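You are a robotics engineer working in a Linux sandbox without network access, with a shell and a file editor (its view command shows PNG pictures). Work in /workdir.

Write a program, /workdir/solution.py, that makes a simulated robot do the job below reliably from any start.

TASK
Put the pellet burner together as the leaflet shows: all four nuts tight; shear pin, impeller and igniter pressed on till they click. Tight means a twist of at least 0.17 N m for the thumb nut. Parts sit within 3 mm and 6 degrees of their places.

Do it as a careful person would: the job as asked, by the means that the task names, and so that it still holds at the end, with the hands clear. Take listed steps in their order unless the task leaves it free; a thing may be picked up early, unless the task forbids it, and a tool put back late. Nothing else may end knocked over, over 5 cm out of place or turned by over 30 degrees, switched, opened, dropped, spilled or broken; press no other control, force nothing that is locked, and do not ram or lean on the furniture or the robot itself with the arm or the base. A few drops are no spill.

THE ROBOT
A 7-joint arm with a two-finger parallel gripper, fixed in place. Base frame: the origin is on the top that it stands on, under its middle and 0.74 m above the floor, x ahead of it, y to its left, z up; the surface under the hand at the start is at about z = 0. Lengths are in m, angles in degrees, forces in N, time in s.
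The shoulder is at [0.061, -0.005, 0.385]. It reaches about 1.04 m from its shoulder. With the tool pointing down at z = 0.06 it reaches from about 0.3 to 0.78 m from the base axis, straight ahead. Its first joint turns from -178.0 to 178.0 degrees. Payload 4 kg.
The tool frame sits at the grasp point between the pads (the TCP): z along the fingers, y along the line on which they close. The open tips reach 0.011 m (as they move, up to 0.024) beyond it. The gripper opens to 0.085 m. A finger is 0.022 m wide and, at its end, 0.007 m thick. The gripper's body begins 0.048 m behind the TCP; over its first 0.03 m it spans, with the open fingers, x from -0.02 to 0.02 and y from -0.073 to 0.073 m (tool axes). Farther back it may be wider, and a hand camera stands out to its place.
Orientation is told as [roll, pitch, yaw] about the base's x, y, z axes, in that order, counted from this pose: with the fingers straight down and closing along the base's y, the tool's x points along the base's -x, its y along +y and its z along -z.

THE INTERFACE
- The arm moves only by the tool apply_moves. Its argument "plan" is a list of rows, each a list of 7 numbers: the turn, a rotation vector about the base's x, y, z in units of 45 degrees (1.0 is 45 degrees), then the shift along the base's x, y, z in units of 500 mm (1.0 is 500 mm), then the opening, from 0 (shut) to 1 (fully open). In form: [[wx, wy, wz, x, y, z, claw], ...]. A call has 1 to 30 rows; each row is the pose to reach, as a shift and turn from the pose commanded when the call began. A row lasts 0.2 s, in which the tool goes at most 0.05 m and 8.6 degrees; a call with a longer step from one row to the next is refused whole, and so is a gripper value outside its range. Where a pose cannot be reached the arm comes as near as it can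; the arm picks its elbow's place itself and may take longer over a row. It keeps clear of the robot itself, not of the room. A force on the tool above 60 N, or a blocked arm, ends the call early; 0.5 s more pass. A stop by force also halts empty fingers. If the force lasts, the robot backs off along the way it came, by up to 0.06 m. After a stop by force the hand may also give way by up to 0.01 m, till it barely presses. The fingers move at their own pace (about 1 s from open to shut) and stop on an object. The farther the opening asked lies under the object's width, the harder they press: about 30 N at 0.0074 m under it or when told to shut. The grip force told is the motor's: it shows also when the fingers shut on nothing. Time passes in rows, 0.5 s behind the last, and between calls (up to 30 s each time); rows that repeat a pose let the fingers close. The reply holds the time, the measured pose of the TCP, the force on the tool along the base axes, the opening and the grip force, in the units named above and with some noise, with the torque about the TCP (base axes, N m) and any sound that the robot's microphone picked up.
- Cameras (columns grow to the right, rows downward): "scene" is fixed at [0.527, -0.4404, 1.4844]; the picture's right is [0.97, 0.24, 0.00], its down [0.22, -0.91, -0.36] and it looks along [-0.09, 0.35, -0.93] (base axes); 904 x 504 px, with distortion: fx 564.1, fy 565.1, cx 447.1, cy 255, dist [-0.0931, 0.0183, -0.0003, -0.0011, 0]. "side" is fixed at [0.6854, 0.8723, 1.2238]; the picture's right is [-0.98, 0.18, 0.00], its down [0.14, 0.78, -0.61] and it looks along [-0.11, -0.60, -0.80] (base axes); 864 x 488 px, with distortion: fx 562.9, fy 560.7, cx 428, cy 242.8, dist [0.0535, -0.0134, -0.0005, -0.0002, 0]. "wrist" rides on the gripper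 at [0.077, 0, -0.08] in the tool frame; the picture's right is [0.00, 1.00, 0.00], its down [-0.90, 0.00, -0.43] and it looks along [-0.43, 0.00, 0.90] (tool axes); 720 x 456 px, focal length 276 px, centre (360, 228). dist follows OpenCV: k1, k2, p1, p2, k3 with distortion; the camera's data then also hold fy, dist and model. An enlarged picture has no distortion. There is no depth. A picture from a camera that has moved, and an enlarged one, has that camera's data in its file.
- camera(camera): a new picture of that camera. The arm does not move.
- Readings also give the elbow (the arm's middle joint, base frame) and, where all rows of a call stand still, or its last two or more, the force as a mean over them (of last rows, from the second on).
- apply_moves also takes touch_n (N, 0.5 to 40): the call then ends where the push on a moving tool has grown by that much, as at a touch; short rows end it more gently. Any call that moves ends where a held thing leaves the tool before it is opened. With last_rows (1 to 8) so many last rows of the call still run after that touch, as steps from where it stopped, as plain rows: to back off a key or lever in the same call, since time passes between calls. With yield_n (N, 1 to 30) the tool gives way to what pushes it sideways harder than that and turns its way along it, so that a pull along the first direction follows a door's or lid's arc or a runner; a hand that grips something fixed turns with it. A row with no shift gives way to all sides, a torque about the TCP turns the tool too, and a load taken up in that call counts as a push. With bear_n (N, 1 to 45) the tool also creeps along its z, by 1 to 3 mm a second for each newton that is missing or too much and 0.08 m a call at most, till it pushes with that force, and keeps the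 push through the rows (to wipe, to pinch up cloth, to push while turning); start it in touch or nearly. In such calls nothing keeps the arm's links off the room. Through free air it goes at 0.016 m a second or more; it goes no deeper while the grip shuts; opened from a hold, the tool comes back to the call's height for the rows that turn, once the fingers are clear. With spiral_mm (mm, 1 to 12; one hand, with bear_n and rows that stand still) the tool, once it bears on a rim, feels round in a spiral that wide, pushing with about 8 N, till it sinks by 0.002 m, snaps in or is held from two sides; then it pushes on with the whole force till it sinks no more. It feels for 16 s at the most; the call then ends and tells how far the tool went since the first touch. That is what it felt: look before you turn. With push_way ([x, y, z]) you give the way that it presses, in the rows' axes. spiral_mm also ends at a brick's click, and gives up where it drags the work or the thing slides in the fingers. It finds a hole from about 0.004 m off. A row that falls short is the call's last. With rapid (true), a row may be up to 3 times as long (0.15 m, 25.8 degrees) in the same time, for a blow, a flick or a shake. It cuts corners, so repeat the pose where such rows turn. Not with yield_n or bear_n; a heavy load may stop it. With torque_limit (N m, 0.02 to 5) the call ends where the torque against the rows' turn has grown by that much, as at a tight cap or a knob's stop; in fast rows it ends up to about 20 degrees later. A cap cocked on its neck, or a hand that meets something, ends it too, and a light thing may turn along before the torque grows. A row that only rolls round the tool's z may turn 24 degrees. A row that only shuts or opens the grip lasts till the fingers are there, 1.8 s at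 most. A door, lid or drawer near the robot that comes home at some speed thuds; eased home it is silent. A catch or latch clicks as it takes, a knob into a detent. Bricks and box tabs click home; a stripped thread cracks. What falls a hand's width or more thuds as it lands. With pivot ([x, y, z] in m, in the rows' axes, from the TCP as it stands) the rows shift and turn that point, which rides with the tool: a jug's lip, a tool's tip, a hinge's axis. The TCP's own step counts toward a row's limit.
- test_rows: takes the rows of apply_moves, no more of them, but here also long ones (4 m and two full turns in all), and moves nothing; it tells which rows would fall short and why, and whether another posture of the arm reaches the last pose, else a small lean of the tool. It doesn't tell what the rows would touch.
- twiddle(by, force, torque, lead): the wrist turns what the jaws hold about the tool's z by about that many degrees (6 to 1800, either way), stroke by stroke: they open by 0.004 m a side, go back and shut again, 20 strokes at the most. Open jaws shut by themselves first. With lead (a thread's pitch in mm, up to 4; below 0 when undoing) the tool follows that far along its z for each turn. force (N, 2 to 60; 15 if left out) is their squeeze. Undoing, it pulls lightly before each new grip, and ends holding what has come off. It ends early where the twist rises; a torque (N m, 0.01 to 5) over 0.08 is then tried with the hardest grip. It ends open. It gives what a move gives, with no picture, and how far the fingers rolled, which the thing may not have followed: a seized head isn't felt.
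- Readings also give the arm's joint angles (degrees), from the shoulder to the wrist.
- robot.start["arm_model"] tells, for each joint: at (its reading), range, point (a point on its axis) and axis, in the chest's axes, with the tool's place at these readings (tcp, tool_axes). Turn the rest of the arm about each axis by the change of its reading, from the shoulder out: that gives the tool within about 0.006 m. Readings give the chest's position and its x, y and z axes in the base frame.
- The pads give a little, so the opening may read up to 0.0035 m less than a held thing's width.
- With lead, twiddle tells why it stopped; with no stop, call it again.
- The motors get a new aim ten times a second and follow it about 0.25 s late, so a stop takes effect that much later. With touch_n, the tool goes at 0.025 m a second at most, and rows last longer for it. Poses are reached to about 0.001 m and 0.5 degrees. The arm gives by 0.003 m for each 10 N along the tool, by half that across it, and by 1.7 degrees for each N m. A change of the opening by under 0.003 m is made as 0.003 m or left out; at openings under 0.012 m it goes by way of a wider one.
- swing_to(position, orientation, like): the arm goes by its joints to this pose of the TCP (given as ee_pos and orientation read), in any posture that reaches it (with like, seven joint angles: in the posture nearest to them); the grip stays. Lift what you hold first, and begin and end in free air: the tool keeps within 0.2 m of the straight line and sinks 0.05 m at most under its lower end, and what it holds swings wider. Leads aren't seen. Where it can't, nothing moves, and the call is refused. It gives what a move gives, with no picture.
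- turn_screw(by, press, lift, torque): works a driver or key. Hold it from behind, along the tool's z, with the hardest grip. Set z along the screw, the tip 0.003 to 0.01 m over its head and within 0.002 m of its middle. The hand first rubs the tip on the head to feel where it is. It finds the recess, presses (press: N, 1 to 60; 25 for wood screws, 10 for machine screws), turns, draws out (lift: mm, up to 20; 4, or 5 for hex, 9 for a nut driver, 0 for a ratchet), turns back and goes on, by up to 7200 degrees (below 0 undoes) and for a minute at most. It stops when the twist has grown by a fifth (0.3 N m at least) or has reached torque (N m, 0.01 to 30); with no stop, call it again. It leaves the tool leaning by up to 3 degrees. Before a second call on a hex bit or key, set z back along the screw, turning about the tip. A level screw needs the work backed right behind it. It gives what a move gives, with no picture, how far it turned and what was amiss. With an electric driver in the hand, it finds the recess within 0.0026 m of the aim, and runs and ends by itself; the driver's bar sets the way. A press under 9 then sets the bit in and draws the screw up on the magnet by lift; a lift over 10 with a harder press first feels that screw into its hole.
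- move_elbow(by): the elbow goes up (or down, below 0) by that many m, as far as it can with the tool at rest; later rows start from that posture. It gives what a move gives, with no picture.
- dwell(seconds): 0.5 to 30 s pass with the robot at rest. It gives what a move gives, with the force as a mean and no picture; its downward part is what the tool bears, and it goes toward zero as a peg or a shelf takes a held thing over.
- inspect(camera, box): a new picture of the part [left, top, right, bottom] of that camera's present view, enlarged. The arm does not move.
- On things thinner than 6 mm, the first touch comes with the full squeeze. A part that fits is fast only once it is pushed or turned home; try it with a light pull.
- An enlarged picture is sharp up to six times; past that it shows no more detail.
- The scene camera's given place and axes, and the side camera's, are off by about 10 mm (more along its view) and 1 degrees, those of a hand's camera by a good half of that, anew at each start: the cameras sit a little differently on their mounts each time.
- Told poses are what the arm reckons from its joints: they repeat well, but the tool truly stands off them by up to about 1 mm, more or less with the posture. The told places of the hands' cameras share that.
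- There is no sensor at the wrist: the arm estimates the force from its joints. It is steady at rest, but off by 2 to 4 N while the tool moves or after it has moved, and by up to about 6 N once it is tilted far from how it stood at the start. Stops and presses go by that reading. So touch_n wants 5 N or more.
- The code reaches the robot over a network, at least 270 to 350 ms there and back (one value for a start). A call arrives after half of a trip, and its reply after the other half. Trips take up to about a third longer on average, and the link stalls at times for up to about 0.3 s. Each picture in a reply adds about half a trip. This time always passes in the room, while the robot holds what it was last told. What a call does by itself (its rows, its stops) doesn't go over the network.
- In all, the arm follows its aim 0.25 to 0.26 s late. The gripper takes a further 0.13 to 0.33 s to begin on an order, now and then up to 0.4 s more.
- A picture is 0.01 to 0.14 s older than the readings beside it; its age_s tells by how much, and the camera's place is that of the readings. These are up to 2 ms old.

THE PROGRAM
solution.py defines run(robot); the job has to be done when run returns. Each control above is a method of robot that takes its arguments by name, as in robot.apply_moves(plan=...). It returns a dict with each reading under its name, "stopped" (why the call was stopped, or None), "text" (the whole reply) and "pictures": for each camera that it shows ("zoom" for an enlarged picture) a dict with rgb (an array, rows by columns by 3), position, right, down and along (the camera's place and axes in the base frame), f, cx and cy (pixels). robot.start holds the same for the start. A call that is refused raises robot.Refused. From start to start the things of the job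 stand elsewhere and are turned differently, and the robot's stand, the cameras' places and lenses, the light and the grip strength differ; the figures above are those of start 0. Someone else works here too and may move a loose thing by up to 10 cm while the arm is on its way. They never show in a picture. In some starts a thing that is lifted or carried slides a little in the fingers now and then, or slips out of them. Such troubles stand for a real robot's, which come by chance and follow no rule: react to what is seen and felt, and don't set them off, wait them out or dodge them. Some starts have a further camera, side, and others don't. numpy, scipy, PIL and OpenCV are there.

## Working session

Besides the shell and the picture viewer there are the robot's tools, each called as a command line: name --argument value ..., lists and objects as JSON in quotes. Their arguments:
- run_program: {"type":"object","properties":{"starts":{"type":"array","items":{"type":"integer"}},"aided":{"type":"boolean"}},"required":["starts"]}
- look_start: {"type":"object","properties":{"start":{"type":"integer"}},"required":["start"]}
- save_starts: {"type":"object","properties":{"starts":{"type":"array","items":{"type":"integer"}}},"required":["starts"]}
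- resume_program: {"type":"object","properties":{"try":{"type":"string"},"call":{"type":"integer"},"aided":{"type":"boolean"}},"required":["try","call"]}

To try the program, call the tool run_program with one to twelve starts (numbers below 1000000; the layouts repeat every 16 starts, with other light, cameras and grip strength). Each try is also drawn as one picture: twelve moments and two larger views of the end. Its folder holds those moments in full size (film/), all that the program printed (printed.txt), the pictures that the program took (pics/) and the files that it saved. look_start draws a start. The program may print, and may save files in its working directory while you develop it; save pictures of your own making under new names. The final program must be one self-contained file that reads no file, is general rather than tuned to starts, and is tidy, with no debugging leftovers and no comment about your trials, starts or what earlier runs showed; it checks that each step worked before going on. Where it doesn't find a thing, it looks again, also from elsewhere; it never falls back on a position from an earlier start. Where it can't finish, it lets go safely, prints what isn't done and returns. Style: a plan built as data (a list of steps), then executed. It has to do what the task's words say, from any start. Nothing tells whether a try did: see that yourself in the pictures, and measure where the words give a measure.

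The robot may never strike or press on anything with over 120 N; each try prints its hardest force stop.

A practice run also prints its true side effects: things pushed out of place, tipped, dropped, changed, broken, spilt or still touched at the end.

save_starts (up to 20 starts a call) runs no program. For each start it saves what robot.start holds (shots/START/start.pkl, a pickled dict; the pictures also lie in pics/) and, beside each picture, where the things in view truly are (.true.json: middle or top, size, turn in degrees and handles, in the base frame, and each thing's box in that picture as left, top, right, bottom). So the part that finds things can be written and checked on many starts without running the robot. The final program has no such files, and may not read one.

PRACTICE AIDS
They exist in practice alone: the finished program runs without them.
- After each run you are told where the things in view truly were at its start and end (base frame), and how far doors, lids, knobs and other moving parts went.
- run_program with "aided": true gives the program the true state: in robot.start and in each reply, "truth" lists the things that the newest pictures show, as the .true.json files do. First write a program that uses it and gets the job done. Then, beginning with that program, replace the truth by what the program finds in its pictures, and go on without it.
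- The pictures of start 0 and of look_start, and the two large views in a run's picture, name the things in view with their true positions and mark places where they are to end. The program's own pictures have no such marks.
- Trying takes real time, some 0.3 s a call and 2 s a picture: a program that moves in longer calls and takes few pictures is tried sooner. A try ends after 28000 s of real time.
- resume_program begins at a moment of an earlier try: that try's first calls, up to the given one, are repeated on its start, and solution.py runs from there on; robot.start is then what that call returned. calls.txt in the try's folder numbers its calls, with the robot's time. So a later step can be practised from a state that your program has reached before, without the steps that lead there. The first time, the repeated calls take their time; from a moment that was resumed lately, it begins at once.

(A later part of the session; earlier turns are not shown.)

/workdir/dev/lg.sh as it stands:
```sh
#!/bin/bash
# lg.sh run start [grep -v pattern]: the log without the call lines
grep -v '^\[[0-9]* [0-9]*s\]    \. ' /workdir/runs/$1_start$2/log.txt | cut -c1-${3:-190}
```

run_program --starts '[58,59,60,61,62,63,64,65,66,67,68,69]' --aided false

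```text
start 58: the program ran to its end; ended at 1909 s after 961 calls; force stops 0; side effects: none; picture: runs/024_start58/film.png
truly, at the start (base frame, m): fire pot middle [0.235, 0.177, 0.03], turned -160.0 degrees; flame spreader middle [0.074, 0.241, 0.023], turned -117.0 degrees; combustion fan middle [0.771, 0.499, 0.013], turned -141.0 degrees; fan guard middle [0.882, 0.477, 0.004], turned 8.0 degrees; auger motor middle [0.773, 0.246, 0.037], turned 76.0 degrees; nylon bearing middle [0.766, 0.116, 0.014], turned 66.0 degrees; auger middle [0.594, 0.129, 0.02], turned 177.0 degrees; auger cover middle [0.789, 0.007, 0.024], turned -126.0 degrees; pellet funnel middle [0.421, 0.131, 0.023], turned 90.0 degrees; thumb nut middle [0.298, 0.348, 0.012], turned 70.0 degrees; thumb nut middle [0.33, 0.492, 0.012], turned -159.0 degrees; thumb nut middle [0.494, 0.421, 0.012], turned 118.0 degrees; thumb nut middle [0.242, 0.578, 0.012], turned 179.0 degrees; igniter rod middle [0.205, 0.347, 0.046], turned -171.0 degrees; cooling impeller middle [0.961, 0.211, 0.011], turned 167.0 degrees; shear pin middle [0.166, 0.341, 0.054], turned -171.0 degrees
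truly, at the end (base frame, m): fire pot middle [0.409, 0.32, 0.044], turned 180.0 degrees; flame spreader middle [0.408, 0.321, 0.089], turned -170.0 degrees; combustion fan middle [0.54, 0.241, 0.072], turned -90.0 degrees; fan guard middle [0.541, 0.241, 0.089], turned 90.0 degrees; auger motor middle [0.649, 0.32, 0.097], turned -180.0 degrees; nylon bearing middle [0.584, 0.32, 0.074], turned 180.0 degrees; auger middle [0.541, 0.32, 0.078], turned 180.0 degrees; auger cover middle [0.509, 0.321, 0.084], turned 180.0 degrees; pellet funnel middle [0.543, 0.321, 0.12], turned 90.0 degrees; thumb nut middle [0.408, 0.258, 0.074], turned 46.0 degrees; thumb nut middle [0.565, 0.266, 0.104], turned 138.0 degrees; thumb nut middle [0.408, 0.382, 0.074], turned 39.0 degrees; thumb nut middle [0.516, 0.217, 0.104], turned 102.0 degrees; igniter rod middle [0.362, 0.275, 0.05], turned 160.0 degrees; cooling impeller middle [0.666, 0.314, 0.133], turned 100.0 degrees; shear pin middle [0.623, 0.32, 0.083], turned 139.0 degrees
The burner is put together.

start 59: the program ran to its end; ended at 1867 s after 1014 calls; force stops 0; side effects: none; picture: runs/024_start59/film.png
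truly, at the start (base frame, m): fire pot middle [0.748, -0.132, 0.03], turned 138.0 degrees; flame spreader middle [0.925, -0.15, 0.023], turned 15.0 degrees; combustion fan middle [0.309, -0.164, 0.013], turned 71.0 degrees; fan guard middle [0.107, 0.294, 0.004], turned 109.0 degrees; auger motor middle [0.306, 0.137, 0.037], turned -29.0 degrees; nylon bearing middle [0.365, 0.223, 0.014], turned -127.0 degrees; auger middle [0.535, 0.127, 0.02], turned -56.0 degrees; auger cover middle [0.389, 0.341, 0.024], turned -5.0 degrees; pellet funnel middle [0.63, -0.293, 0.023], turned -56.0 degrees; thumb nut middle [0.476, -0.332, 0.012], turned -82.0 degrees; thumb nut middle [0.58, -0.436, 0.012], turned 163.0 degrees; thumb nut middle [0.361, -0.254, 0.012], turned 87.0 degrees; thumb nut middle [0.809, -0.328, 0.012], turned 131.0 degrees; igniter rod middle [0.686, -0.342, 0.046], turned -42.0 degrees; cooling impeller middle [0.196, 0.189, 0.011], turned -60.0 degrees; shear pin middle [0.716, -0.368, 0.054], turned -42.0 degrees
truly, at the end (base frame, m): fire pot middle [0.546, -0.15, 0.044], turned 135.0 degrees; flame spreader middle [0.546, -0.15, 0.089], turned -59.0 degrees; combustion fan middle [0.508, -0.001, 0.072], turned 45.0 degrees; fan guard middle [0.507, -0.001, 0.089], turned -45.0 degrees; auger motor middle [0.376, 0.02, 0.097], turned -45.0 degrees; nylon bearing middle [0.422, -0.025, 0.074], turned 135.0 degrees; auger middle [0.453, -0.056, 0.078], turned -45.0 degrees; auger cover middle [0.475, -0.079, 0.084], turned -45.0 degrees; pellet funnel middle [0.451, -0.054, 0.12], turned -45.0 degrees; thumb nut middle [0.542, -0.002, 0.104], turned -79.0 degrees; thumb nut middle [0.473, -0.002, 0.104], turned 160.0 degrees; thumb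 nut middle [0.59, -0.106, 0.074], turned 72.0 degrees; thumb nut middle [0.502, -0.194, 0.074], turned 153.0 degrees; igniter rod middle [0.61, -0.151, 0.05], turned -25.0 degrees; cooling impeller middle [0.368, 0.037, 0.133], turned -105.0 degrees; shear pin middle [0.395, 0.002, 0.083], turned -74.0 degrees
bearing: the bearing does not go in
The burner is put together.

start 60: the program ran to its end; ended at 1789 s after 870 calls; force stops 0; side effects: none; picture: runs/024_start60/film.png
truly, at the start (base frame, m): fire pot middle [0.224, -0.248, 0.03], turned -98.0 degrees; flame spreader middle [0.142, -0.515, 0.023], turned 86.0 degrees; combustion fan middle [0.238, 0.083, 0.013], turned -25.0 degrees; fan guard middle [0.458, 0.358, 0.004], turned 13.0 degrees; auger motor middle [0.809, 0.159, 0.037], turned 9.0 degrees; nylon bearing middle [0.513, 0.155, 0.014], turned -92.0 degrees; auger middle [0.46, -0.162, 0.02], turned -140.0 degrees; auger cover middle [0.598, 0.087, 0.024], turned -106.0 degrees; pellet funnel middle [0.096, -0.413, 0.023], turned -171.0 degrees; thumb nut middle [0.312, -0.319, 0.012], turned -161.0 degrees; thumb nut middle [0.087, -0.188, 0.012], turned -78.0 degrees; thumb nut middle [-0.054, -0.148, 0.012], turned -79.0 degrees; thumb nut middle [0.398, -0.42, 0.012], turned 74.0 degrees; igniter rod middle [0.059, -0.305, 0.046], turned -149.0 degrees; cooling impeller middle [0.765, 0.046, 0.011], turned -24.0 degrees; shear pin middle [0.025, -0.325, 0.054], turned -149.0 degrees
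truly, at the end (base frame, m): fire pot middle [0.275, -0.122, 0.044], turned 45.0 degrees; flame spreader middle [0.275, -0.122, 0.089], turned 169.0 degrees; combustion fan middle [0.423, -0.084, 0.072], turned -135.0 degrees; fan guard middle [0.423, -0.084, 0.089], turned -45.0 degrees; auger motor middle [0.445, 0.048, 0.097], turned -135.0 degrees; nylon bearing middle [0.399, 0.003, 0.074], turned -135.0 degrees; auger middle [0.369, -0.029, 0.078], turned -135.0 degrees; auger cover middle [0.345, -0.051, 0.084], turned -135.0 degrees; pellet funnel middle [0.369, -0.027, 0.12], turned -135.0 degrees; thumb nut middle [0.423, -0.049, 0.104], turned -148.0 degrees; thumb nut middle [0.318, -0.165, 0.074], turned -80.0 degrees; thumb nut middle [0.231, -0.078, 0.074], turned -39.0 degrees; thumb nut middle [0.423, -0.118, 0.104], turned 143.0 degrees; igniter rod middle [0.274, -0.186, 0.05], turned -95.0 degrees; cooling impeller middle [0.461, 0.056, 0.133], turned -25.0 degrees; shear pin middle [0.427, 0.029, 0.083], turned -16.0 degrees
The burner is put together.

start 61: the program ran to its end; ended at 1825 s after 980 calls; force stops 0; side effects: none; picture: runs/024_start61/film.png
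truly, at the start (base frame, m): fire pot middle [0.657, -0.079, 0.03], turned -2.0 degrees; flame spreader middle [0.846, 0.038, 0.023], turned 177.0 degrees; combustion fan middle [0.322, -0.101, 0.013], turned 95.0 degrees; fan guard middle [0.098, 0.264, 0.004], turned 58.0 degrees; auger motor middle [0.249, 0.235, 0.037], turned 53.0 degrees; nylon bearing middle [0.08, 0.413, 0.014], turned -79.0 degrees; auger middle [0.447, 0.213, 0.02], turned -54.0 degrees; auger cover middle [0.252, 0.425, 0.024], turned -133.0 degrees; pellet funnel middle [0.625, 0.063, 0.023], turned -53.0 degrees; thumb nut middle [0.564, 0.019, 0.012], turned 48.0 degrees; thumb nut middle [0.441, -0.301, 0.012], turned -49.0 degrees; thumb nut middle [0.761, -0.332, 0.012], turned 133.0 degrees; thumb nut middle [0.737, -0.154, 0.012], turned -178.0 degrees; igniter rod middle [0.676, -0.24, 0.046], turned -46.0 degrees; cooling impeller middle [0.316, 0.353, 0.011], turned -133.0 degrees; shear pin middle [0.704, -0.269, 0.054], turned -46.0 degrees
truly, at the end (base frame, m): fire pot middle [0.475, -0.079, 0.044], turned -45.0 degrees; flame spreader middle [0.475, -0.079, 0.089], turned 100.0 degrees; combustion fan middle [0.438, 0.069, 0.072], turned 135.0 degrees; fan guard middle [0.437, 0.07, 0.089], turned 45.0 degrees; auger motor middle [0.306, 0.091, 0.097], turned -45.0 degrees; nylon bearing middle [0.351, 0.045, 0.074], turned -45.0 degrees; auger middle [0.382, 0.014, 0.078], turned -45.0 degrees; auger cover middle [0.404, -0.009, 0.084], turned -45.0 degrees; pellet funnel middle [0.38, 0.015, 0.12], turned -45.0 degrees; thumb nut middle [0.519, -0.035, 0.074], turned -35.0 degrees; thumb nut middle [0.472, 0.069, 0.104], turned -57.0 degrees; thumb nut middle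 [0.431, -0.123, 0.074], turned 44.0 degrees; thumb nut middle [0.402, 0.069, 0.104], turned 178.0 degrees; igniter rod middle [0.54, -0.08, 0.05], turned -25.0 degrees; cooling impeller middle [0.298, 0.108, 0.133], turned -165.0 degrees; shear pin middle [0.324, 0.073, 0.083], turned -146.0 degrees
The burner is put together.

start 62: the program ran to its end; ended at 2033 s after 1084 calls; force stops 0; side effects: none; picture: runs/024_start62/film.png
truly, at the start (base frame, m): fire pot middle [0.363, -0.485, 0.03], turned -70.0 degrees; flame spreader middle [0.429, -0.685, 0.023], turned 101.0 degrees; combustion fan middle [0.471, -0.056, 0.013], turned -89.0 degrees; fan guard middle [0.357, 0.032, 0.004], turned 20.0 degrees; auger motor middle [0.59, 0.104, 0.037], turned 11.0 degrees; nylon bearing middle [0.141, 0.237, 0.014], turned -97.0 degrees; auger middle [0.458, -0.214, 0.02], turned -104.0 degrees; auger cover middle [0.447, 0.093, 0.024], turned -100.0 degrees; pellet funnel middle [0.495, -0.49, 0.023], turned 68.0 degrees; thumb nut middle [0.081, -0.266, 0.012], turned -89.0 degrees; thumb nut middle [0.233, -0.723, 0.012], turned -172.0 degrees; thumb nut middle [0.499, -0.575, 0.012], turned -154.0 degrees; thumb nut middle [0.132, -0.597, 0.012], turned -20.0 degrees; igniter rod middle [0.199, -0.543, 0.046], turned -77.0 degrees; cooling impeller middle [0.243, 0.141, 0.011], turned -172.0 degrees; shear pin middle [0.208, -0.582, 0.054], turned -77.0 degrees
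truly, at the end (base frame, m): fire pot middle [0.28, -0.342, 0.044], turned -90.0 degrees; flame spreader middle [0.28, -0.341, 0.089], turned -139.0 degrees; combustion fan middle [0.359, -0.21, 0.072], turned -90.0 degrees; fan guard middle [0.358, -0.21, 0.089], turned 0.0 degrees; auger motor middle [0.281, -0.101, 0.097], turned -90.0 degrees; nylon bearing middle [0.28, -0.166, 0.074], turned -90.0 degrees; auger middle [0.28, -0.209, 0.078], turned -90.0 degrees; auger cover middle [0.281, -0.242, 0.084], turned -90.0 degrees; pellet funnel middle [0.281, -0.208, 0.12], turned 90.0 degrees; thumb nut middle [0.218, -0.342, 0.074], turned -113.0 degrees; thumb nut middle [0.342, -0.342, 0.074], turned -176.0 degrees; thumb nut middle [0.382, -0.234, 0.104], turned -178.0 degrees; thumb nut middle [0.333, -0.186, 0.104], turned 48.0 degrees; igniter rod middle [0.325, -0.388, 0.05], turned -60.0 degrees; cooling impeller middle [0.287, -0.084, 0.133], turned 110.0 degrees; shear pin middle [0.281, -0.128, 0.083], turned -70.0 degrees
impeller: the fingers did not close on the impeller
impeller: the impeller was not where it had been
spreader: the spreader did not come up
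spreader: the spreader was not where it had been
The burner is put together.

start 63: the program ran to its end; ended at 1827 s after 1010 calls; force stops 0; side effects: none; picture: runs/024_start63/film.png
truly, at the start (base frame, m): fire pot middle [0.355, -0.493, 0.03], turned -92.0 degrees; flame spreader middle [0.163, -0.45, 0.023], turned 165.0 degrees; combustion fan middle [0.386, 0.19, 0.013], turned -8.0 degrees; fan guard middle [0.202, 0.265, 0.004], turned 84.0 degrees; auger motor middle [0.296, 0.016, 0.037], turned -88.0 degrees; nylon bearing middle [0.416, 0.036, 0.014], turned 134.0 degrees; auger middle [0.457, -0.208, 0.02], turned -95.0 degrees; auger cover middle [0.506, 0.136, 0.024], turned -24.0 degrees; pellet funnel middle [0.409, -0.585, 0.023], turned -175.0 degrees; thumb nut middle [0.042, -0.631, 0.012], turned 17.0 degrees; thumb nut middle [0.406, -0.663, 0.012], turned 61.0 degrees; thumb nut middle [0.48, -0.415, 0.012], turned -17.0 degrees; thumb nut middle [0.289, -0.724, 0.012], turned 22.0 degrees; igniter rod middle [0.216, -0.534, 0.046], turned -103.0 degrees; cooling impeller middle [0.169, 0.105, 0.011], turned -121.0 degrees; shear pin middle [0.207, -0.573, 0.054], turned -103.0 degrees
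truly, at the end (base frame, m): fire pot middle [0.28, -0.342, 0.044], turned -90.0 degrees; flame spreader middle [0.28, -0.342, 0.089], turned -176.0 degrees; combustion fan middle [0.358, -0.211, 0.072], turned 0.0 degrees; fan guard middle [0.358, -0.21, 0.089], turned 0.0 degrees; auger motor middle [0.281, -0.101, 0.097], turned -90.0 degrees; nylon bearing middle [0.28, -0.166, 0.074], turned 89.0 degrees; auger middle [0.279, -0.209, 0.078], turned -91.0 degrees; auger cover middle [0.28, -0.242, 0.084], turned -90.0 degrees; pellet funnel middle [0.281, -0.207, 0.12], turned -90.0 degrees; thumb nut middle [0.383, -0.234, 0.104], turned 33.0 degrees; thumb nut middle [0.342, -0.342, 0.074], turned 21.0 degrees; thumb nut middle [0.334, -0.186, 0.104], turned -41.0 degrees; thumb nut middle [0.218, -0.342, 0.074], turned 57.0 degrees; igniter rod middle [0.325, -0.388, 0.05], turned -90.0 degrees; cooling impeller middle [0.287, -0.084, 0.133], turned -180.0 degrees; shear pin middle [0.281, -0.127, 0.083], turned -111.0 degrees
The burner is put together.

start 64: the program ran to its end; ended at 1868 s after 924 calls; force stops 0; side effects: none; picture: runs/024_start64/film.png
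truly, at the start (base frame, m): fire pot middle [0.319, -0.224, 0.03], turned 66.0 degrees; flame spreader middle [-0.031, -0.194, 0.023], turned 45.0 degrees; combustion fan middle [0.441, 0.285, 0.013], turned -157.0 degrees; fan guard middle [0.61, 0.409, 0.004], turned -59.0 degrees; auger motor middle [0.64, 0.185, 0.037], turned -135.0 degrees; nylon bearing middle [0.752, -0.002, 0.014], turned -143.0 degrees; auger middle [0.547, -0.092, 0.02], turned 50.0 degrees; auger cover middle [0.868, 0.065, 0.024], turned 116.0 degrees; pellet funnel middle [0.236, 0.013, 0.023], turned -77.0 degrees; thumb nut middle [0.336, -0.418, 0.012], turned -100.0 degrees; thumb nut middle [0.277, -0.334, 0.012], turned -35.0 degrees; thumb nut middle [0.249, -0.075, 0.012], turned 116.0 degrees; thumb nut middle [0.205, -0.429, 0.012], turned -177.0 degrees; igniter rod middle [0.183, -0.236, 0.046], turned -116.0 degrees; cooling impeller middle [0.736, 0.24, 0.011], turned 152.0 degrees; shear pin middle [0.165, -0.272, 0.054], turned -116.0 degrees
truly, at the end (base frame, m): fire pot middle [0.345, -0.051, 0.044], turned 45.0 degrees; flame spreader middle [0.346, -0.051, 0.089], turned 159.0 degrees; combustion fan middle [0.494, -0.013, 0.072], turned 135.0 degrees; fan guard middle [0.494, -0.013, 0.089], turned -135.0 degrees; auger motor middle [0.515, 0.119, 0.097], turned -135.0 degrees; nylon bearing middle [0.47, 0.074, 0.074], turned -136.0 degrees; auger middle [0.439, 0.043, 0.078], turned -135.0 degrees; auger cover middle [0.416, 0.02, 0.084], turned -135.0 degrees; pellet funnel middle [0.44, 0.044, 0.12], turned -45.0 degrees; thumb nut middle [0.389, -0.095, 0.074], turned -28.0 degrees; thumb nut middle [0.494, -0.047, 0.104], turned -15.0 degrees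; thumb nut middle [0.301, -0.007, 0.074], turned -160.0 degrees; thumb nut middle [0.494, 0.022, 0.104], turned -139.0 degrees; igniter rod middle [0.344, -0.115, 0.05], turned -72.0 degrees; cooling impeller middle [0.531, 0.127, 0.133], turned 145.0 degrees; shear pin middle [0.497, 0.101, 0.083], turned -16.0 degrees
guard: the guard did not come up
The burner is put together.

start 65: the program ran to its end; ended at 1822 s after 938 calls; force stops 0; side effects: none; picture: runs/024_start65/film.png
truly, at the start (base frame, m): fire pot middle [0.036, -0.246, 0.03], turned 167.0 degrees; flame spreader middle [0.334, -0.316, 0.023], turned -80.0 degrees; combustion fan middle [0.318, 0.178, 0.013], turned 154.0 degrees; fan guard middle [0.199, 0.242, 0.004], turned -38.0 degrees; auger motor middle [0.286, 0.384, 0.037], turned -172.0 degrees; nylon bearing middle [0.418, 0.265, 0.014], turned 170.0 degrees; auger middle [0.457, -0.184, 0.019], turned -68.0 degrees; auger cover middle [0.504, 0.235, 0.024], turned 89.0 degrees; pellet funnel middle [0.472, -0.331, 0.023], turned 145.0 degrees; thumb nut middle [0.148, -0.398, 0.012], turned -54.0 degrees; thumb nut middle [0.212, -0.468, 0.012], turned 137.0 degrees; thumb nut middle [0.257, -0.626, 0.012], turned -51.0 degrees; thumb nut middle [0.345, -0.613, 0.012], turned 51.0 degrees; igniter rod middle [0.385, -0.414, 0.046], turned -57.0 degrees; cooling impeller middle [0.34, 0.282, 0.011], turned -151.0 degrees; shear pin middle [0.407, -0.447, 0.054], turned -57.0 degrees
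truly, at the end (base frame, m): fire pot middle [0.28, -0.192, 0.044], turned 90.0 degrees; flame spreader middle [0.281, -0.192, 0.089], turned -86.0 degrees; combustion fan middle [0.359, -0.06, 0.072], turned 90.0 degrees; fan guard middle [0.359, -0.06, 0.089], turned -90.0 degrees; auger motor middle [0.281, 0.048, 0.097], turned -89.0 degrees; nylon bearing middle [0.281, -0.016, 0.074], turned 90.0 degrees; auger middle [0.281, -0.06, 0.078], turned -90.0 degrees; auger cover middle [0.28, -0.091, 0.084], turned -90.0 degrees; pellet funnel middle [0.281, -0.058, 0.12], turned -180.0 degrees; thumb nut middle [0.218, -0.192, 0.074], turned -67.0 degrees; thumb nut middle [0.333, -0.036, 0.104], turned 156.0 degrees; thumb nut middle [0.382, -0.085, 0.104], turned -41.0 degrees; thumb nut middle [0.342, -0.192, 0.074], turned 44.0 degrees; igniter rod middle [0.325, -0.238, 0.05], turned -40.0 degrees; cooling impeller middle [0.287, 0.065, 0.133], turned 170.0 degrees; shear pin middle [0.281, 0.022, 0.083], turned 49.0 degrees
The burner is put together.

start 66: the program ran to its end; ended at 2089 s after 1086 calls; force stops 0; side effects: none; picture: runs/024_start66/film.png
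truly, at the start (base frame, m): fire pot middle [0.329, -0.349, 0.03], turned 47.0 degrees; flame spreader middle [0.678, -0.314, 0.023], turned 11.0 degrees; combustion fan middle [0.143, 0.265, 0.013], turned -143.0 degrees; fan guard middle [-0.003, 0.3, 0.004], turned 54.0 degrees; auger motor middle [0.355, 0.45, 0.037], turned 173.0 degrees; nylon bearing middle [0.037, 0.235, 0.014], turned -168.0 degrees; auger middle [0.481, 0.125, 0.019], turned 132.0 degrees; auger cover middle [0.107, 0.365, 0.024], turned 57.0 degrees; pellet funnel middle [0.639, -0.08, 0.023], turned 108.0 degrees; thumb nut middle [0.512, -0.14, 0.012], turned 72.0 degrees; thumb nut middle [0.473, -0.417, 0.012], turned -150.0 degrees; thumb nut middle [0.573, -0.118, 0.012], turned 142.0 degrees; thumb nut middle [0.782, -0.127, 0.012], turned 8.0 degrees; igniter rod middle [0.474, -0.263, 0.046], turned -53.0 degrees; cooling impeller middle [0.313, 0.273, 0.011], turned -39.0 degrees; shear pin middle [0.499, -0.295, 0.054], turned -53.0 degrees
truly, at the end (base frame, m): fire pot middle [0.405, -0.079, 0.044], turned 135.0 degrees; flame spreader middle [0.405, -0.08, 0.089], turned 25.0 degrees; combustion fan middle [0.367, 0.07, 0.072], turned -135.0 degrees; fan guard middle [0.367, 0.07, 0.089], turned 45.0 degrees; auger motor middle [0.235, 0.091, 0.097], turned -45.0 degrees; nylon bearing middle [0.28, 0.046, 0.074], turned 135.0 degrees; auger middle [0.312, 0.015, 0.078], turned -44.0 degrees; auger cover middle [0.334, -0.008, 0.084], turned -45.0 degrees; pellet funnel middle [0.31, 0.016, 0.12], turned 45.0 degrees; thumb nut middle [0.332, 0.069, 0.104], turned 61.0 degrees; thumb nut middle [0.401, 0.069, 0.104], turned -136.0 degrees; thumb nut middle [0.448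, -0.035, 0.074], turned 114.0 degrees; thumb nut middle [0.361, -0.123, 0.074], turned -122.0 degrees; igniter rod middle [0.469, -0.08, 0.05], turned -35.0 degrees; cooling impeller middle [0.227, 0.107, 0.133], turned -85.0 degrees; shear pin middle [0.253, 0.072, 0.083], turned -65.0 degrees
bearing: the bearing does not go in
bearing: the bearing does not go in
auger: the auger did not come up
auger: the auger needs another hold
auger: the auger needs another hold
auger: the auger was not where it had been
The burner is put together.

start 67: the program ran to its end; ended at 1920 s after 976 calls; force stops 0; side effects: none; picture: runs/024_start67/film.png
truly, at the start (base frame, m): fire pot middle [0.227, -0.445, 0.03], turned 100.0 degrees; flame spreader middle [0.314, -0.665, 0.023], turned -114.0 degrees; combustion fan middle [0.204, 0.088, 0.013], turned -63.0 degrees; fan guard middle [0.243, 0.322, 0.004], turned 108.0 degrees; auger motor middle [0.385, 0.131, 0.037], turned 29.0 degrees; nylon bearing middle [0.469, 0.283, 0.014], turned 81.0 degrees; auger middle [0.465, -0.53, 0.014], turned -93.0 degrees; auger cover middle [0.54, 0.191, 0.024], turned 75.0 degrees; pellet funnel middle [0.375, -0.481, 0.023], turned 49.0 degrees; thumb nut middle [0.143, -0.265, 0.012], turned -160.0 degrees; thumb nut middle [0.339, -0.38, 0.012], turned 37.0 degrees; thumb nut middle [0.09, -0.225, 0.012], turned -173.0 degrees; thumb nut middle [0.036, -0.349, 0.012], turned 85.0 degrees; igniter rod middle [0.222, -0.588, 0.046], turned -121.0 degrees; cooling impeller middle [0.451, 0.015, 0.011], turned -137.0 degrees; shear pin middle [0.201, -0.622, 0.054], turned -121.0 degrees
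truly, at the end (base frame, m): fire pot middle [0.28, -0.293, 0.044], turned 90.0 degrees; flame spreader middle [0.28, -0.293, 0.089], turned -98.0 degrees; combustion fan middle [0.359, -0.161, 0.072], turned -90.0 degrees; fan guard middle [0.358, -0.161, 0.089], turned 90.0 degrees; auger motor middle [0.28, -0.052, 0.097], turned -90.0 degrees; nylon bearing middle [0.28, -0.116, 0.074], turned 90.0 degrees; auger middle [0.28, -0.159, 0.078], turned -90.0 degrees; auger cover middle [0.28, -0.192, 0.084], turned -90.0 degrees; pellet funnel middle [0.28, -0.158, 0.12], turned 90.0 degrees; thumb nut middle [0.342, -0.292, 0.074], turned -168.0 degrees; thumb nut middle [0.383, -0.184, 0.104], turned 44.0 degrees; thumb nut middle [0.218, -0.292, 0.074], turned 168.0 degrees; thumb nut middle [0.333, -0.135, 0.104], turned 107.0 degrees; igniter rod middle [0.325, -0.338, 0.05], turned -97.0 degrees; cooling impeller middle [0.286, -0.035, 0.133], turned -150.0 degrees; shear pin middle [0.28, -0.078, 0.083], turned -111.0 degrees
auger: a swing was stopped: the held thing left the tool; the commanded pose is now the measured one
auger: the auger was not where it had been
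auger: the auger needs another hold
The burner is put together.

start 68: the program ran to its end; ended at 5029 s after 2407 calls; force stops 0; side effects: wb auger on the floor; picture: runs/024_start68/film.png
truly, at the start (base frame, m): fire pot middle [0.31, -0.346, 0.03], turned -82.0 degrees; flame spreader middle [0.571, -0.466, 0.023], turned 171.0 degrees; combustion fan middle [0.146, 0.15, 0.013], turned -71.0 degrees; fan guard middle [0.171, 0.269, 0.004], turned -64.0 degrees; auger motor middle [0.496, 0.287, 0.037], turned -87.0 degrees; nylon bearing middle [0.449, 0.206, 0.014], turned -51.0 degrees; auger middle [0.434, 0.037, 0.013], turned 80.0 degrees; auger cover middle [0.34, 0.395, 0.024], turned 160.0 degrees; pellet funnel middle [0.568, -0.351, 0.023], turned 170.0 degrees; thumb nut middle [0.215, -0.466, 0.012], turned 108.0 degrees; thumb nut middle [0.41, -0.191, 0.012], turned -17.0 degrees; thumb nut middle [0.103, -0.152, 0.012], turned 93.0 degrees; thumb nut middle [0.169, -0.402, 0.012], turned 153.0 degrees; igniter rod middle [0.302, -0.448, 0.046], turned -107.0 degrees; cooling impeller middle [0.281, 0.172, 0.011], turned -136.0 degrees; shear pin middle [0.291, -0.487, 0.054], turned -107.0 degrees
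truly, at the end (base frame, m): fire pot middle [0.28, -0.192, 0.044], turned -90.0 degrees; flame spreader middle [0.571, -0.466, 0.023], turned 171.0 degrees; combustion fan middle [0.359, -0.061, 0.072], turned 180.0 degrees; fan guard middle [0.359, -0.06, 0.089], turned -90.0 degrees; auger motor middle [0.28, 0.048, 0.097], turned -90.0 degrees; nylon bearing middle [0.281, -0.016, 0.074], turned -90.0 degrees; auger middle [0.299, 0.302, -0.727], turned 3.0 degrees; auger cover middle [0.34, 0.395, 0.024], turned 160.0 degrees; pellet funnel middle [0.568, -0.351, 0.023], turned 170.0 degrees; thumb nut middle [0.382, -0.084, 0.104], turned 137.0 degrees; thumb nut middle [0.342, -0.192, 0.074], turned -138.0 degrees; thumb nut middle [0.218, -0.192, 0.074], turned 79.0 degrees; thumb nut middle [0.333, -0.036, 0.104], turned -175.0 degrees; igniter rod middle [0.302, -0.448, 0.046], turned -107.0 degrees; cooling impeller middle [0.281, 0.172, 0.011], turned -136.0 degrees; shear pin middle [0.291, -0.487, 0.054], turned -107.0 degrees
auger: the auger did not come up
auger: the auger needs another hold
auger: a move was stopped: stopped in row 1: the force on the tool changed by as much as was asked; the commanded pose now lies on the row's line, as far along as the tool got
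auger: a move was stopped: stopped in row 2: the force on the tool changed by as much as was asked; the commanded pose now lies on the row's line, as far along as the tool got
auger: the auger was not where it had been
auger: the auger is not found
auger: the auger is not found
auger: the auger is not found
auger: the auger needs another hold
auger: the auger was not where it had been
auger: the auger is not found
auger: the auger is not found
auger: the auger is not found
auger: the auger was not where it had been
Stopped, as the auger could not be fitted. Not fitted: auger, pin, impeller, cover, igniter, spreader, funnel.

start 69: the program ran to its end; ended at 1932 s after 1045 calls; force stops 0; side effects: none; picture: runs/024_start69/film.png
truly, at the start (base frame, m): fire pot middle [0.525, -0.428, 0.03], turned -155.0 degrees; flame spreader middle [0.374, -0.462, 0.023], turned 90.0 degrees; combustion fan middle [0.23, 0.203, 0.013], turned -113.0 degrees; fan guard middle [0.212, 0.295, 0.004], turned 0.0 degrees; auger motor middle [0.518, 0.268, 0.037], turned -3.0 degrees; nylon bearing middle [0.308, 0.233, 0.014], turned 20.0 degrees; auger middle [0.463, -0.099, 0.02], turned -65.0 degrees; auger cover middle [0.384, 0.146, 0.024], turned 21.0 degrees; pellet funnel middle [0.281, -0.344, 0.023], turned 165.0 degrees; thumb nut middle [0.034, -0.505, 0.012], turned 34.0 degrees; thumb nut middle [0.101, -0.247, 0.012], turned -41.0 degrees; thumb nut middle [0.394, -0.379, 0.012], turned 161.0 degrees; thumb nut middle [0.159, -0.464, 0.012], turned -37.0 degrees; igniter rod middle [0.239, -0.488, 0.046], turned -106.0 degrees; cooling impeller middle [0.43, 0.369, 0.011], turned 126.0 degrees; shear pin middle [0.228, -0.526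, 0.054], turned -106.0 degrees
truly, at the end (base frame, m): fire pot middle [0.28, -0.193, 0.044], turned -90.0 degrees; flame spreader middle [0.281, -0.193, 0.089], turned 99.0 degrees; combustion fan middle [0.358, -0.061, 0.072], turned 180.0 degrees; fan guard middle [0.358, -0.059, 0.089], turned -90.0 degrees; auger motor middle [0.281, 0.048, 0.097], turned -90.0 degrees; nylon bearing middle [0.28, -0.016, 0.074], turned -90.0 degrees; auger middle [0.281, -0.059, 0.078], turned -90.0 degrees; auger cover middle [0.28, -0.092, 0.084], turned -90.0 degrees; pellet funnel middle [0.281, -0.058, 0.12], turned -90.0 degrees; thumb nut middle [0.342, -0.192, 0.074], turned 65.0 degrees; thumb nut middle [0.218, -0.192, 0.074], turned -64.0 degrees; thumb nut middle [0.333, -0.035, 0.104], turned 159.0 degrees; thumb nut middle [0.382, -0.084, 0.104], turned -5.0 degrees; igniter rod middle [0.325, -0.238, 0.05], turned -80.0 degrees; cooling impeller middle [0.287, 0.065, 0.133], turned 101.0 degrees; shear pin middle [0.281, 0.022, 0.083], turned 20.0 degrees
funnel: a swing was stopped: the held thing left the tool; the commanded pose is now the measured one
The burner is put together.
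```

```bash
cd /workdir; dev/lg.sh 024 68 200 | awk '/FIT auger/{f=1} f' | head -120; grep END runs/024_*/log.txt
```

```text
[716 1489s] FIT auger snap 716
[716 1489s] choose == auger hold (94.3 5.4 30.5 | [ 3.8  9.3 -0.3] 112.3) w 26 cost 1.1 open 40 cpu 2
[722 1499s] refit auger 1.13 (420.4 -43.1 14.1 | [15.3  0. ] 80.2) d[ 0.31 -0.   -0.03] r[0.37 2.32 0.03]  
[726 1508s] PRINT auger: the auger did not come up
[729 1511s] refit auger 0.52 (420.0 -43.1 48.9 | [15.3 -0. ] 80.2) d[0. 0. 0.] r[0. 0. 0.]  
[737 1520s] refit rest 1.16 (467.4 -41.2 -0.5 | [ 0.4 -0.3] -94.7) d[1.08 0.52 0.92] r[-0.38 -2.52 -0.51]  
[737 1520s] look_round [433.84  37.06  48.94] cpu 9
[737 1520s] FIT bearing snap 737
[738 1520s] check sits bearing 1.03 (-64.0 -17.5 -0.0 | [-0.1 -0.2] -179.5) d[ 0.05  0.35 -0.07] r[ 0.19 -0.17  0.  ]  
[738 1520s] FIT motor snap 738
[739 1520s] check sits motor 1.03 (-145.4 -18.1 -0.8 | [ 0.3 -0.4] 0.3) d[-0.56 -0.21 -0.98] r[-0.41 -0.38  0.  ]  
[739 1520s] FIT auger snap 739
[739 1520s] choose == auger hold (95.0 0.0 31.0 | [0. 0.] 112.0) w 26 cost 1.1 open 40 cpu 2
[743 1539s] refit auger 1.17 (416.3 -41.1 14.5 | [-13.2   0.1] 80.9) d[-0.6  -0.29 -2.16] r[ -0.92 -12.29  -0.08]  
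[743 1539s] PRINT auger: the auger needs another hold
[743 1539s] FIT auger snap 743
[743 1539s] choose == auger hold (96.0 -8.0 29.9 | [ -5.7 -13.9  -0.7] 112.7) w 26 cost 1.1 open 40 cpu 4
[746 1546s] refit auger 1.16 (416.3 -41.2 14.3 | [-13.2   0.1] 80.9) d[-0.05 -0.09 -0.19] r[ 0.03 -0.03 -0.  ]  
[751 1556s] gauge d[0.34 0.19 0.58] r[ 0.14  0.43 -0.07] m [0.68 0.74]  
[758 1573s] sink by 28.0 -> -61.7 off [-107.7   368.64] 
[761 1576s] refit auger 1.17 (175.8 391.7 14.0 | [-17.2  -0.2] 122.5) d[4.07 2.01 0.62] r[  9.05 -14.62   2.44]  
[761 1576s] lay_aside  cpu 2
[761 1576s] choose == auger hold (95.7 -5.4 30.5 | [-3.8 -9.3 -0.3] 112.3) w 26 cost 1.3 open 40 cpu 2
[762 1583s] REFUSED swing_to it found no way there; nothing moved
[763 1585s] REFUSED swing_to it found no way there; nothing moved
[764 1586s] REFUSED swing_to it found no way there; nothing moved
[769 1593s] refit auger 1.11 (175.2 391.6 14.3 | [-14.5   0.1] 122.7) d[-0.56 -0.11  0.27] r[-1.64  2.12  0.18]  
[774 1603s] gauge d[0.37 0.18 0.2 ] r[ 0.19 -0.12 -0.07] m [0.73 0.75]  
[779 1618s] sink by 28.0 -> -64.1 off [-78.21 478.72] 
[782 1621s] refit auger 1.19 (203.2 497.6 13.8 | [-15.4  -0.1] -150.2) d[ 1.69 -3.17  0.48] r[13.27  7.79 -0.25]  
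[782 1621s] lay_aside  cpu 3
[782 1621s] choose == auger hold (14.7 -1.9 18.5 | [  6.5 -24.8   1.4] -2.8) w 12 cost 15.3 open 27 cpu 5
[788 1637s] refit auger 0.99 (202.9 497.4 13.7 | [-14.5  -0.1] -150.2) d[-0.25 -0.15 -0.16] r[-0.78 -0.52  0.05]  
[793 1647s] gauge d[-0.25  0.1  -0.31] r[ 0.04  0.99 -0.06] m [0.63 0.57]  
[797 1658s] PRINT auger: a move was stopped: stopped in row 1: the force on the tool changed by as much as was asked; the commanded pose now lies on the row's line, as far along as the tool got
[799 1664s] PRINT auger: a move was stopped: stopped in row 2: the force on the tool changed by as much as was asked; the commanded pose now lies on the row's line, as far along as the tool got
[805 1683s] sink by 28.0 -> -67.1 off [-178.28  520.31] 
[808 1687s] refit auger 0.02 (101.1 541.5 13.3 | [0. 0.] -90.0) d[0. 0. 0.] r[0. 0. 0.]  
[825 1720s] refit auger 0.48 (-116.1 371.5 18.0 | [ 0.2 -0.3] 89.8) d[0. 0. 0.] r[0. 0. 0.]  
[828 1732s] refit auger 0.54 (-115.4 252.2 18.7 | [0.2 0.2] 90.3) d[0. 0. 0.] r[0. 0. 0.]  
[828 1732s] refit auger 0.57 (-116.1 510.7 17.8 | [-0.2 -0.2] -90.0) d[0. 0. 0.] r[0. 0. 0.]  
[837 1753s] refit auger 0.44 (-117.1 570.0 16.4 | [-0.   0.2] -90.3) d[0. 0. 0.] r[0. 0. 0.]  
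[840 1766s] refit auger 0.57 (-117.4 442.1 16.4 | [0.6 0.3] -90.4) d[0. 0. 0.] r[0. 0. 0.]  
[840 1766s] refit auger 0.72 (-116.3 375.8 16.8 | [139.8   0.4  -1. ] 90.9) d[2.15 5.02 1.34] r[ -0.94 139.83   0.2 ]  
[840 1766s] look_round [101.06 460.18  13.34] cpu 10
[840 1766s] lay_aside  cpu 13
[840 1766s] choose == auger hold (88.0 29.9 -8.0 | [110.1  35.1 -68.3] -147.4) w 26 cost 2.5 open 40 cpu 2
[844 1775s] refit auger 0.50 (-116.3 375.8 16.8 | [139.8   0.4  -1. ] 90.9) d[0. 0. 0.] r[0. 0. 0.]  
[861 1812s] refit auger 0.61 (-115.3 280.7 15.9 | [ 0.  -0.7] -89.3) d[0. 0. 0.] r[0. 0. 0.]  
[881 1837s] REFUSED swing_to it found no way there; nothing moved
[882 1841s] REFUSED swing_to it found no way there; nothing moved
[883 1843s] REFUSED swing_to it found no way there; nothing moved
[903 1898s] REFUSED swing_to it found no way there; nothing moved
[904 1901s] REFUSED swing_to it found no way there; nothing moved
[905 1903s] REFUSED swing_to it found no way there; nothing moved
[908 1906s] refit auger 0.13 (262.7 -21.3 101.8 | [  2.  -25.1   0.4] -91.0) d[0. 0. 0.] r[0. 0. 0.]  
[911 1911s] refit auger 0.12 (263.4 -24.0 95.8 | [  4.5 -13.7   0.5] -90.9) d[0. 0. 0.] r[0. 0. 0.]  
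[914 1916s] refit auger 0.35 (295.7 -88.2 67.8 | [ -1.1 -15.3  -0.2] 80.1) d[0. 0. 0.] r[0. 0. 0.]  
[917 1922s] refit auger 0.21 (267.8 -5.3 174.3 | [-5.9 17.8  0.9] 86.3) d[0. 0. 0.] r[0. 0. 0.]  
[917 1922s] REFUSED swing_to it found no way there; nothing moved
[918 1927s] REFUSED swing_to it found no way there; nothing moved
[918 1927s] REFUSED swing_to it found no way there; nothing moved
[919 1929s] REFUSED swing_to it found no way there; nothing moved
[954 2005s] refit auger 0.59 (740.1 192.4 17.2 | [-0.  0.] 89.9) d[0. 0. 0.] r[0. 0. 0.]  
[959 2016s] refit auger 0.10 (426.7 32.7 95.9 | [-10.2  28.7   2.6] 33.8) d[0. 0. 0.] r[0. 0. 0.]  
[959 2016s] refit auger 0.09 (424.9 30.4 89.6 | [-8.4 26.7  2. ] 32.1) d[0. 0. 0.] r[0. 0. 0.]  
[962 2022s] refit auger 0.20 (323.6 -150.0 105.1 | [ 30.8 -24.2   6.8] 72.9) d[0. 0. 0.] r[0. 0. 0.]  
[965 2028s] refit auger 0.60 (447.7 -47.5 94.2 | [10.  27.6 -2.5] 107.2) d[0. 0. 0.] r[0. 0. 0.]  
[965 2028s] refit auger 0.59 (444.1 -58.7 88.4 | [-6.9 29.   1.8] 102.8) d[0. 0. 0.] r[0. 0. 0.]  
[1002 2108s] refit auger 0.40 (303.5 -104.7 74.7 | [ 21.  -19.8   3.7] 81.2) d[0. 0. 0.] r[0. 0. 0.]  
[1006 2116s] refit auger 0.60 (-112.9 219.5 15.9 | [-0.1  0.4] 89.1) d[0. 0. 0.] r[0. 0. 0.]  
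[1010 2126s] refit auger 0.18 (404.3 -286.8 74.9 | [ -0.3 -38.1  -0.1] 141.5) d[0. 0. 0.] r[0. 0. 0.]  
[1013 2132s] refit auger 0.40 (302.8 -104.0 72.3 | [ 20.8 -27.1   5.1] 82.6) d[0. 0. 0.] r[0. 0. 0.]  
[1013 2132s] survey stations 20 rest:1.16 funnel:1.12 spreader:1.12 nut:0.98 nut:1.12 bearing:1.03 cover:1.04 fan:1.04 stand:1.04 igniter:1.00 pin:1.00 nut:1.08 motor:1.03 impeller:0.89 pot:1.09 nut:1
[1013 2132s] look_round [-117.6   457.06   15.65] cpu 142
[1013 2132s] PRINT auger: the auger was not where it had been
[1013 2132s] FIT auger snap 1013
[1046 2205s] REFUSED swing_to it found no way there; nothing moved
[1047 2208s] REFUSED swing_to it found no way there; nothing moved
[1048 2210s] REFUSED swing_to it found no way there; nothing moved
[1051 2212s] refit auger 0.40 (263.9 -32.8 92.5 | [  4.  -33.3   1.2] -92.7) d[0. 0. 0.] r[0. 0. 0.]  
[1054 2219s] refit auger 0.15 (253.6 35.0 210.6 | [-11.8  44.7   4.9] 80.3) d[0. 0. 0.] r[0. 0. 0.]  
[1054 2219s] REFUSED swing_to it found no way there; nothing moved
[1055 2224s] REFUSED swing_to it found no way there; nothing moved
[1055 2224s] REFUSED swing_to it found no way there; nothing moved
[1056 2226s] REFUSED swing_to it found no way there; nothing moved
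[1057 2228s] REFUSED swing_to it found no way there; nothing moved
[1092 2301s] refit auger 0.53 (740.1 192.6 17.1 | [-0.   0.1] 89.7) d[0. 0. 0.] r[0. 0. 0.]  
[1098 2317s] refit auger 0.65 (270.8 -63.4 85.5 | [-110.4    5.4    7.8] -92.8) d[ -7.88 -65.86 -25.93] r[  3.8  109.46  23.7 ]  
[1101 2322s] refit auger 0.45 (270.8 -63.4 85.5 | [-110.4    5.4    7.8] -92.8) d[0. 0. 0.] r[0. 0. 0.]  
[1104 2329s] refit auger 0.08 (427.2 30.9 95.1 | [-9.9 28.   2.5] 35.6) d[0. 0. 0.] r[0. 0. 0.]  
[1104 2329s] refit auger 0.17 (531.4 87.7 14.6 | [  9.1 -41.9   3.5] -174.1) d[0. 0. 0.] r[0. 0. 0.]  
[1104 2329s] refit auger 0.16 (527.6 83.0 16.9 | [  4.  -42.3   1.6] -179.8) d[0. 0. 0.] r[0. 0. 0.]  
[1107 2337s] refit auger 0.51 (302.8 -131.8 82.8 | [ 10.1 -24.3   2.2] 86.9) d[0. 0. 0.] r[0. 0. 0.]  
[1143 2414s] refit auger 0.40 (305.4 -145.4 79.1 | [ 21.8 -36.    7.2] 76.2) d[0. 0. 0.] r[0. 0. 0.]  
[1146 2420s] refit auger 0.58 (390.8 -214.1 10.9 | [ 12.3 -41.1   4.6] 80.8) d[0. 0. 0.] r[0. 0. 0.]  
[1149 2426s] refit auger 0.35 (303.8 -31.4 107.3 | [  6.2 -13.4   0.7] 89.1) d[0. 0. 0.] r[0. 0. 0.]  
[1151 2429s] refit auger 0.26 (305.3 -20.6 123.9 | [  5.3 -14.4   0.7] 89.6) d[0. 0. 0.] r[0. 0. 0.]  
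[1151 2429s] survey stations 35 rest:1.16 funnel:1.12 spreader:1.12 nut:0.98 nut:1.12 bearing:1.03 cover:1.04 fan:1.04 stand:1.04 igniter:1.00 pin:1.00 nut:1.08 motor:1.03 impeller:0.89 pot:1.09 nut:1
[1151 2429s] PRINT auger: the auger is not found
[1151 2429s] FIT auger snap 1151
[1151 2429s] REFUSED swing_to it found no way there; nothing moved
[1152 2434s] REFUSED swing_to it found no way there; nothing moved
[1153 2436s] REFUSED swing_to it found no way there; nothing moved
[1154 2438s] REFUSED swing_to it found no way there; nothing moved
[1155 2441s] REFUSED swing_to it found no way there; nothing moved
[1155 2441s] REFUSED swing_to it found no way there; nothing moved
[1179 2493s] refit auger 0.42 (264.8 68.8 79.5 | [ -0.2 -15.2] -91.4) d[0. 0. 0.] r[0. 0. 0.]  
[1179 2493s] refit auger 0.19 (264.3 -22.6 100.9 | [ -6.2 -25.7  -1.4] -94.9) d[0. 0. 0.] r[0. 0. 0.]  
[1182 2499s] refit auger 0.09 (262.9 -10.4 105.8 | [  5.9 -40.7   2.2] -94.7) d[0. 0. 0.] r[0. 0. 0.]  
[1182 2499s] REFUSED swing_to it found no way there; nothing moved
[1183 2503s] REFUSED swing_to it found no way there; nothing moved
[1186 2507s] refit auger 0.41 (264.3 -22.6 100.9 | [ -6.2 -25.7  -1.4] -94.9) d[0. 0. 0.] r[0. 0. 0.]  
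[1189 2512s] refit auger 0.16 (254.2 15.0 195.2 | [-6.2 24.3  1.3] 79.2) d[0. 0. 0.] r[0. 0. 0.]  
[1223 2588s] REFUSED swing_to it found no way there; nothing moved
[1224 2590s] REFUSED swing_to it found no way there; nothing moved
[1225 2592s] REFUSED swing_to it found no way there; nothing moved
[1228 2595s] refit auger 0.28 (252.0 -65.3 81.7 | [ -0.6 -46.8  -0.3] 161.6) d[0. 0. 0.] r[0. 0. 0.]  
[1230 2598s] refit auger 0.26 (153.5 -45.4 209.3 | [ 1.4 51.3 -0.7] -18.2) d[0. 0. 0.] r[0. 0. 0.]  
[1233 2603s] refit auger 0.18 (398.4 -117.3 106.6 | [ -0.1 -18.8] 160.9) d[0. 0. 0.] r[0. 0. 0.]  
runs/024_start58/log.txt:[958 1908s] END rss 420 cpu 83
runs/024_start59/log.txt:[1014 1867s] END rss 415 cpu 91
runs/024_start60/log.txt:[870 1789s] END rss 426 cpu 90
runs/024_start61/log.txt:[977 1825s] END rss 426 cpu 91
runs/024_start62/log.txt:[1084 2033s] END rss 415 cpu 145
runs/024_start63/log.txt:[1010 1827s] END rss 422 cpu 86
runs/024_start64/log.txt:[924 1867s] END rss 426 cpu 119
runs/024_start65/log.txt:[932 1822s] END rss 421 cpu 76
runs/024_start66/log.txt:[1086 2089s] END rss 390 cpu 118
runs/024_start67/log.txt:[976 1920s] END rss 422 cpu 122
runs/024_start68/log.txt:[2305 5029s] END rss 478 cpu 1551
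runs/024_start69/log.txt:[1045 1932s] END rss 426 cpu 76
```

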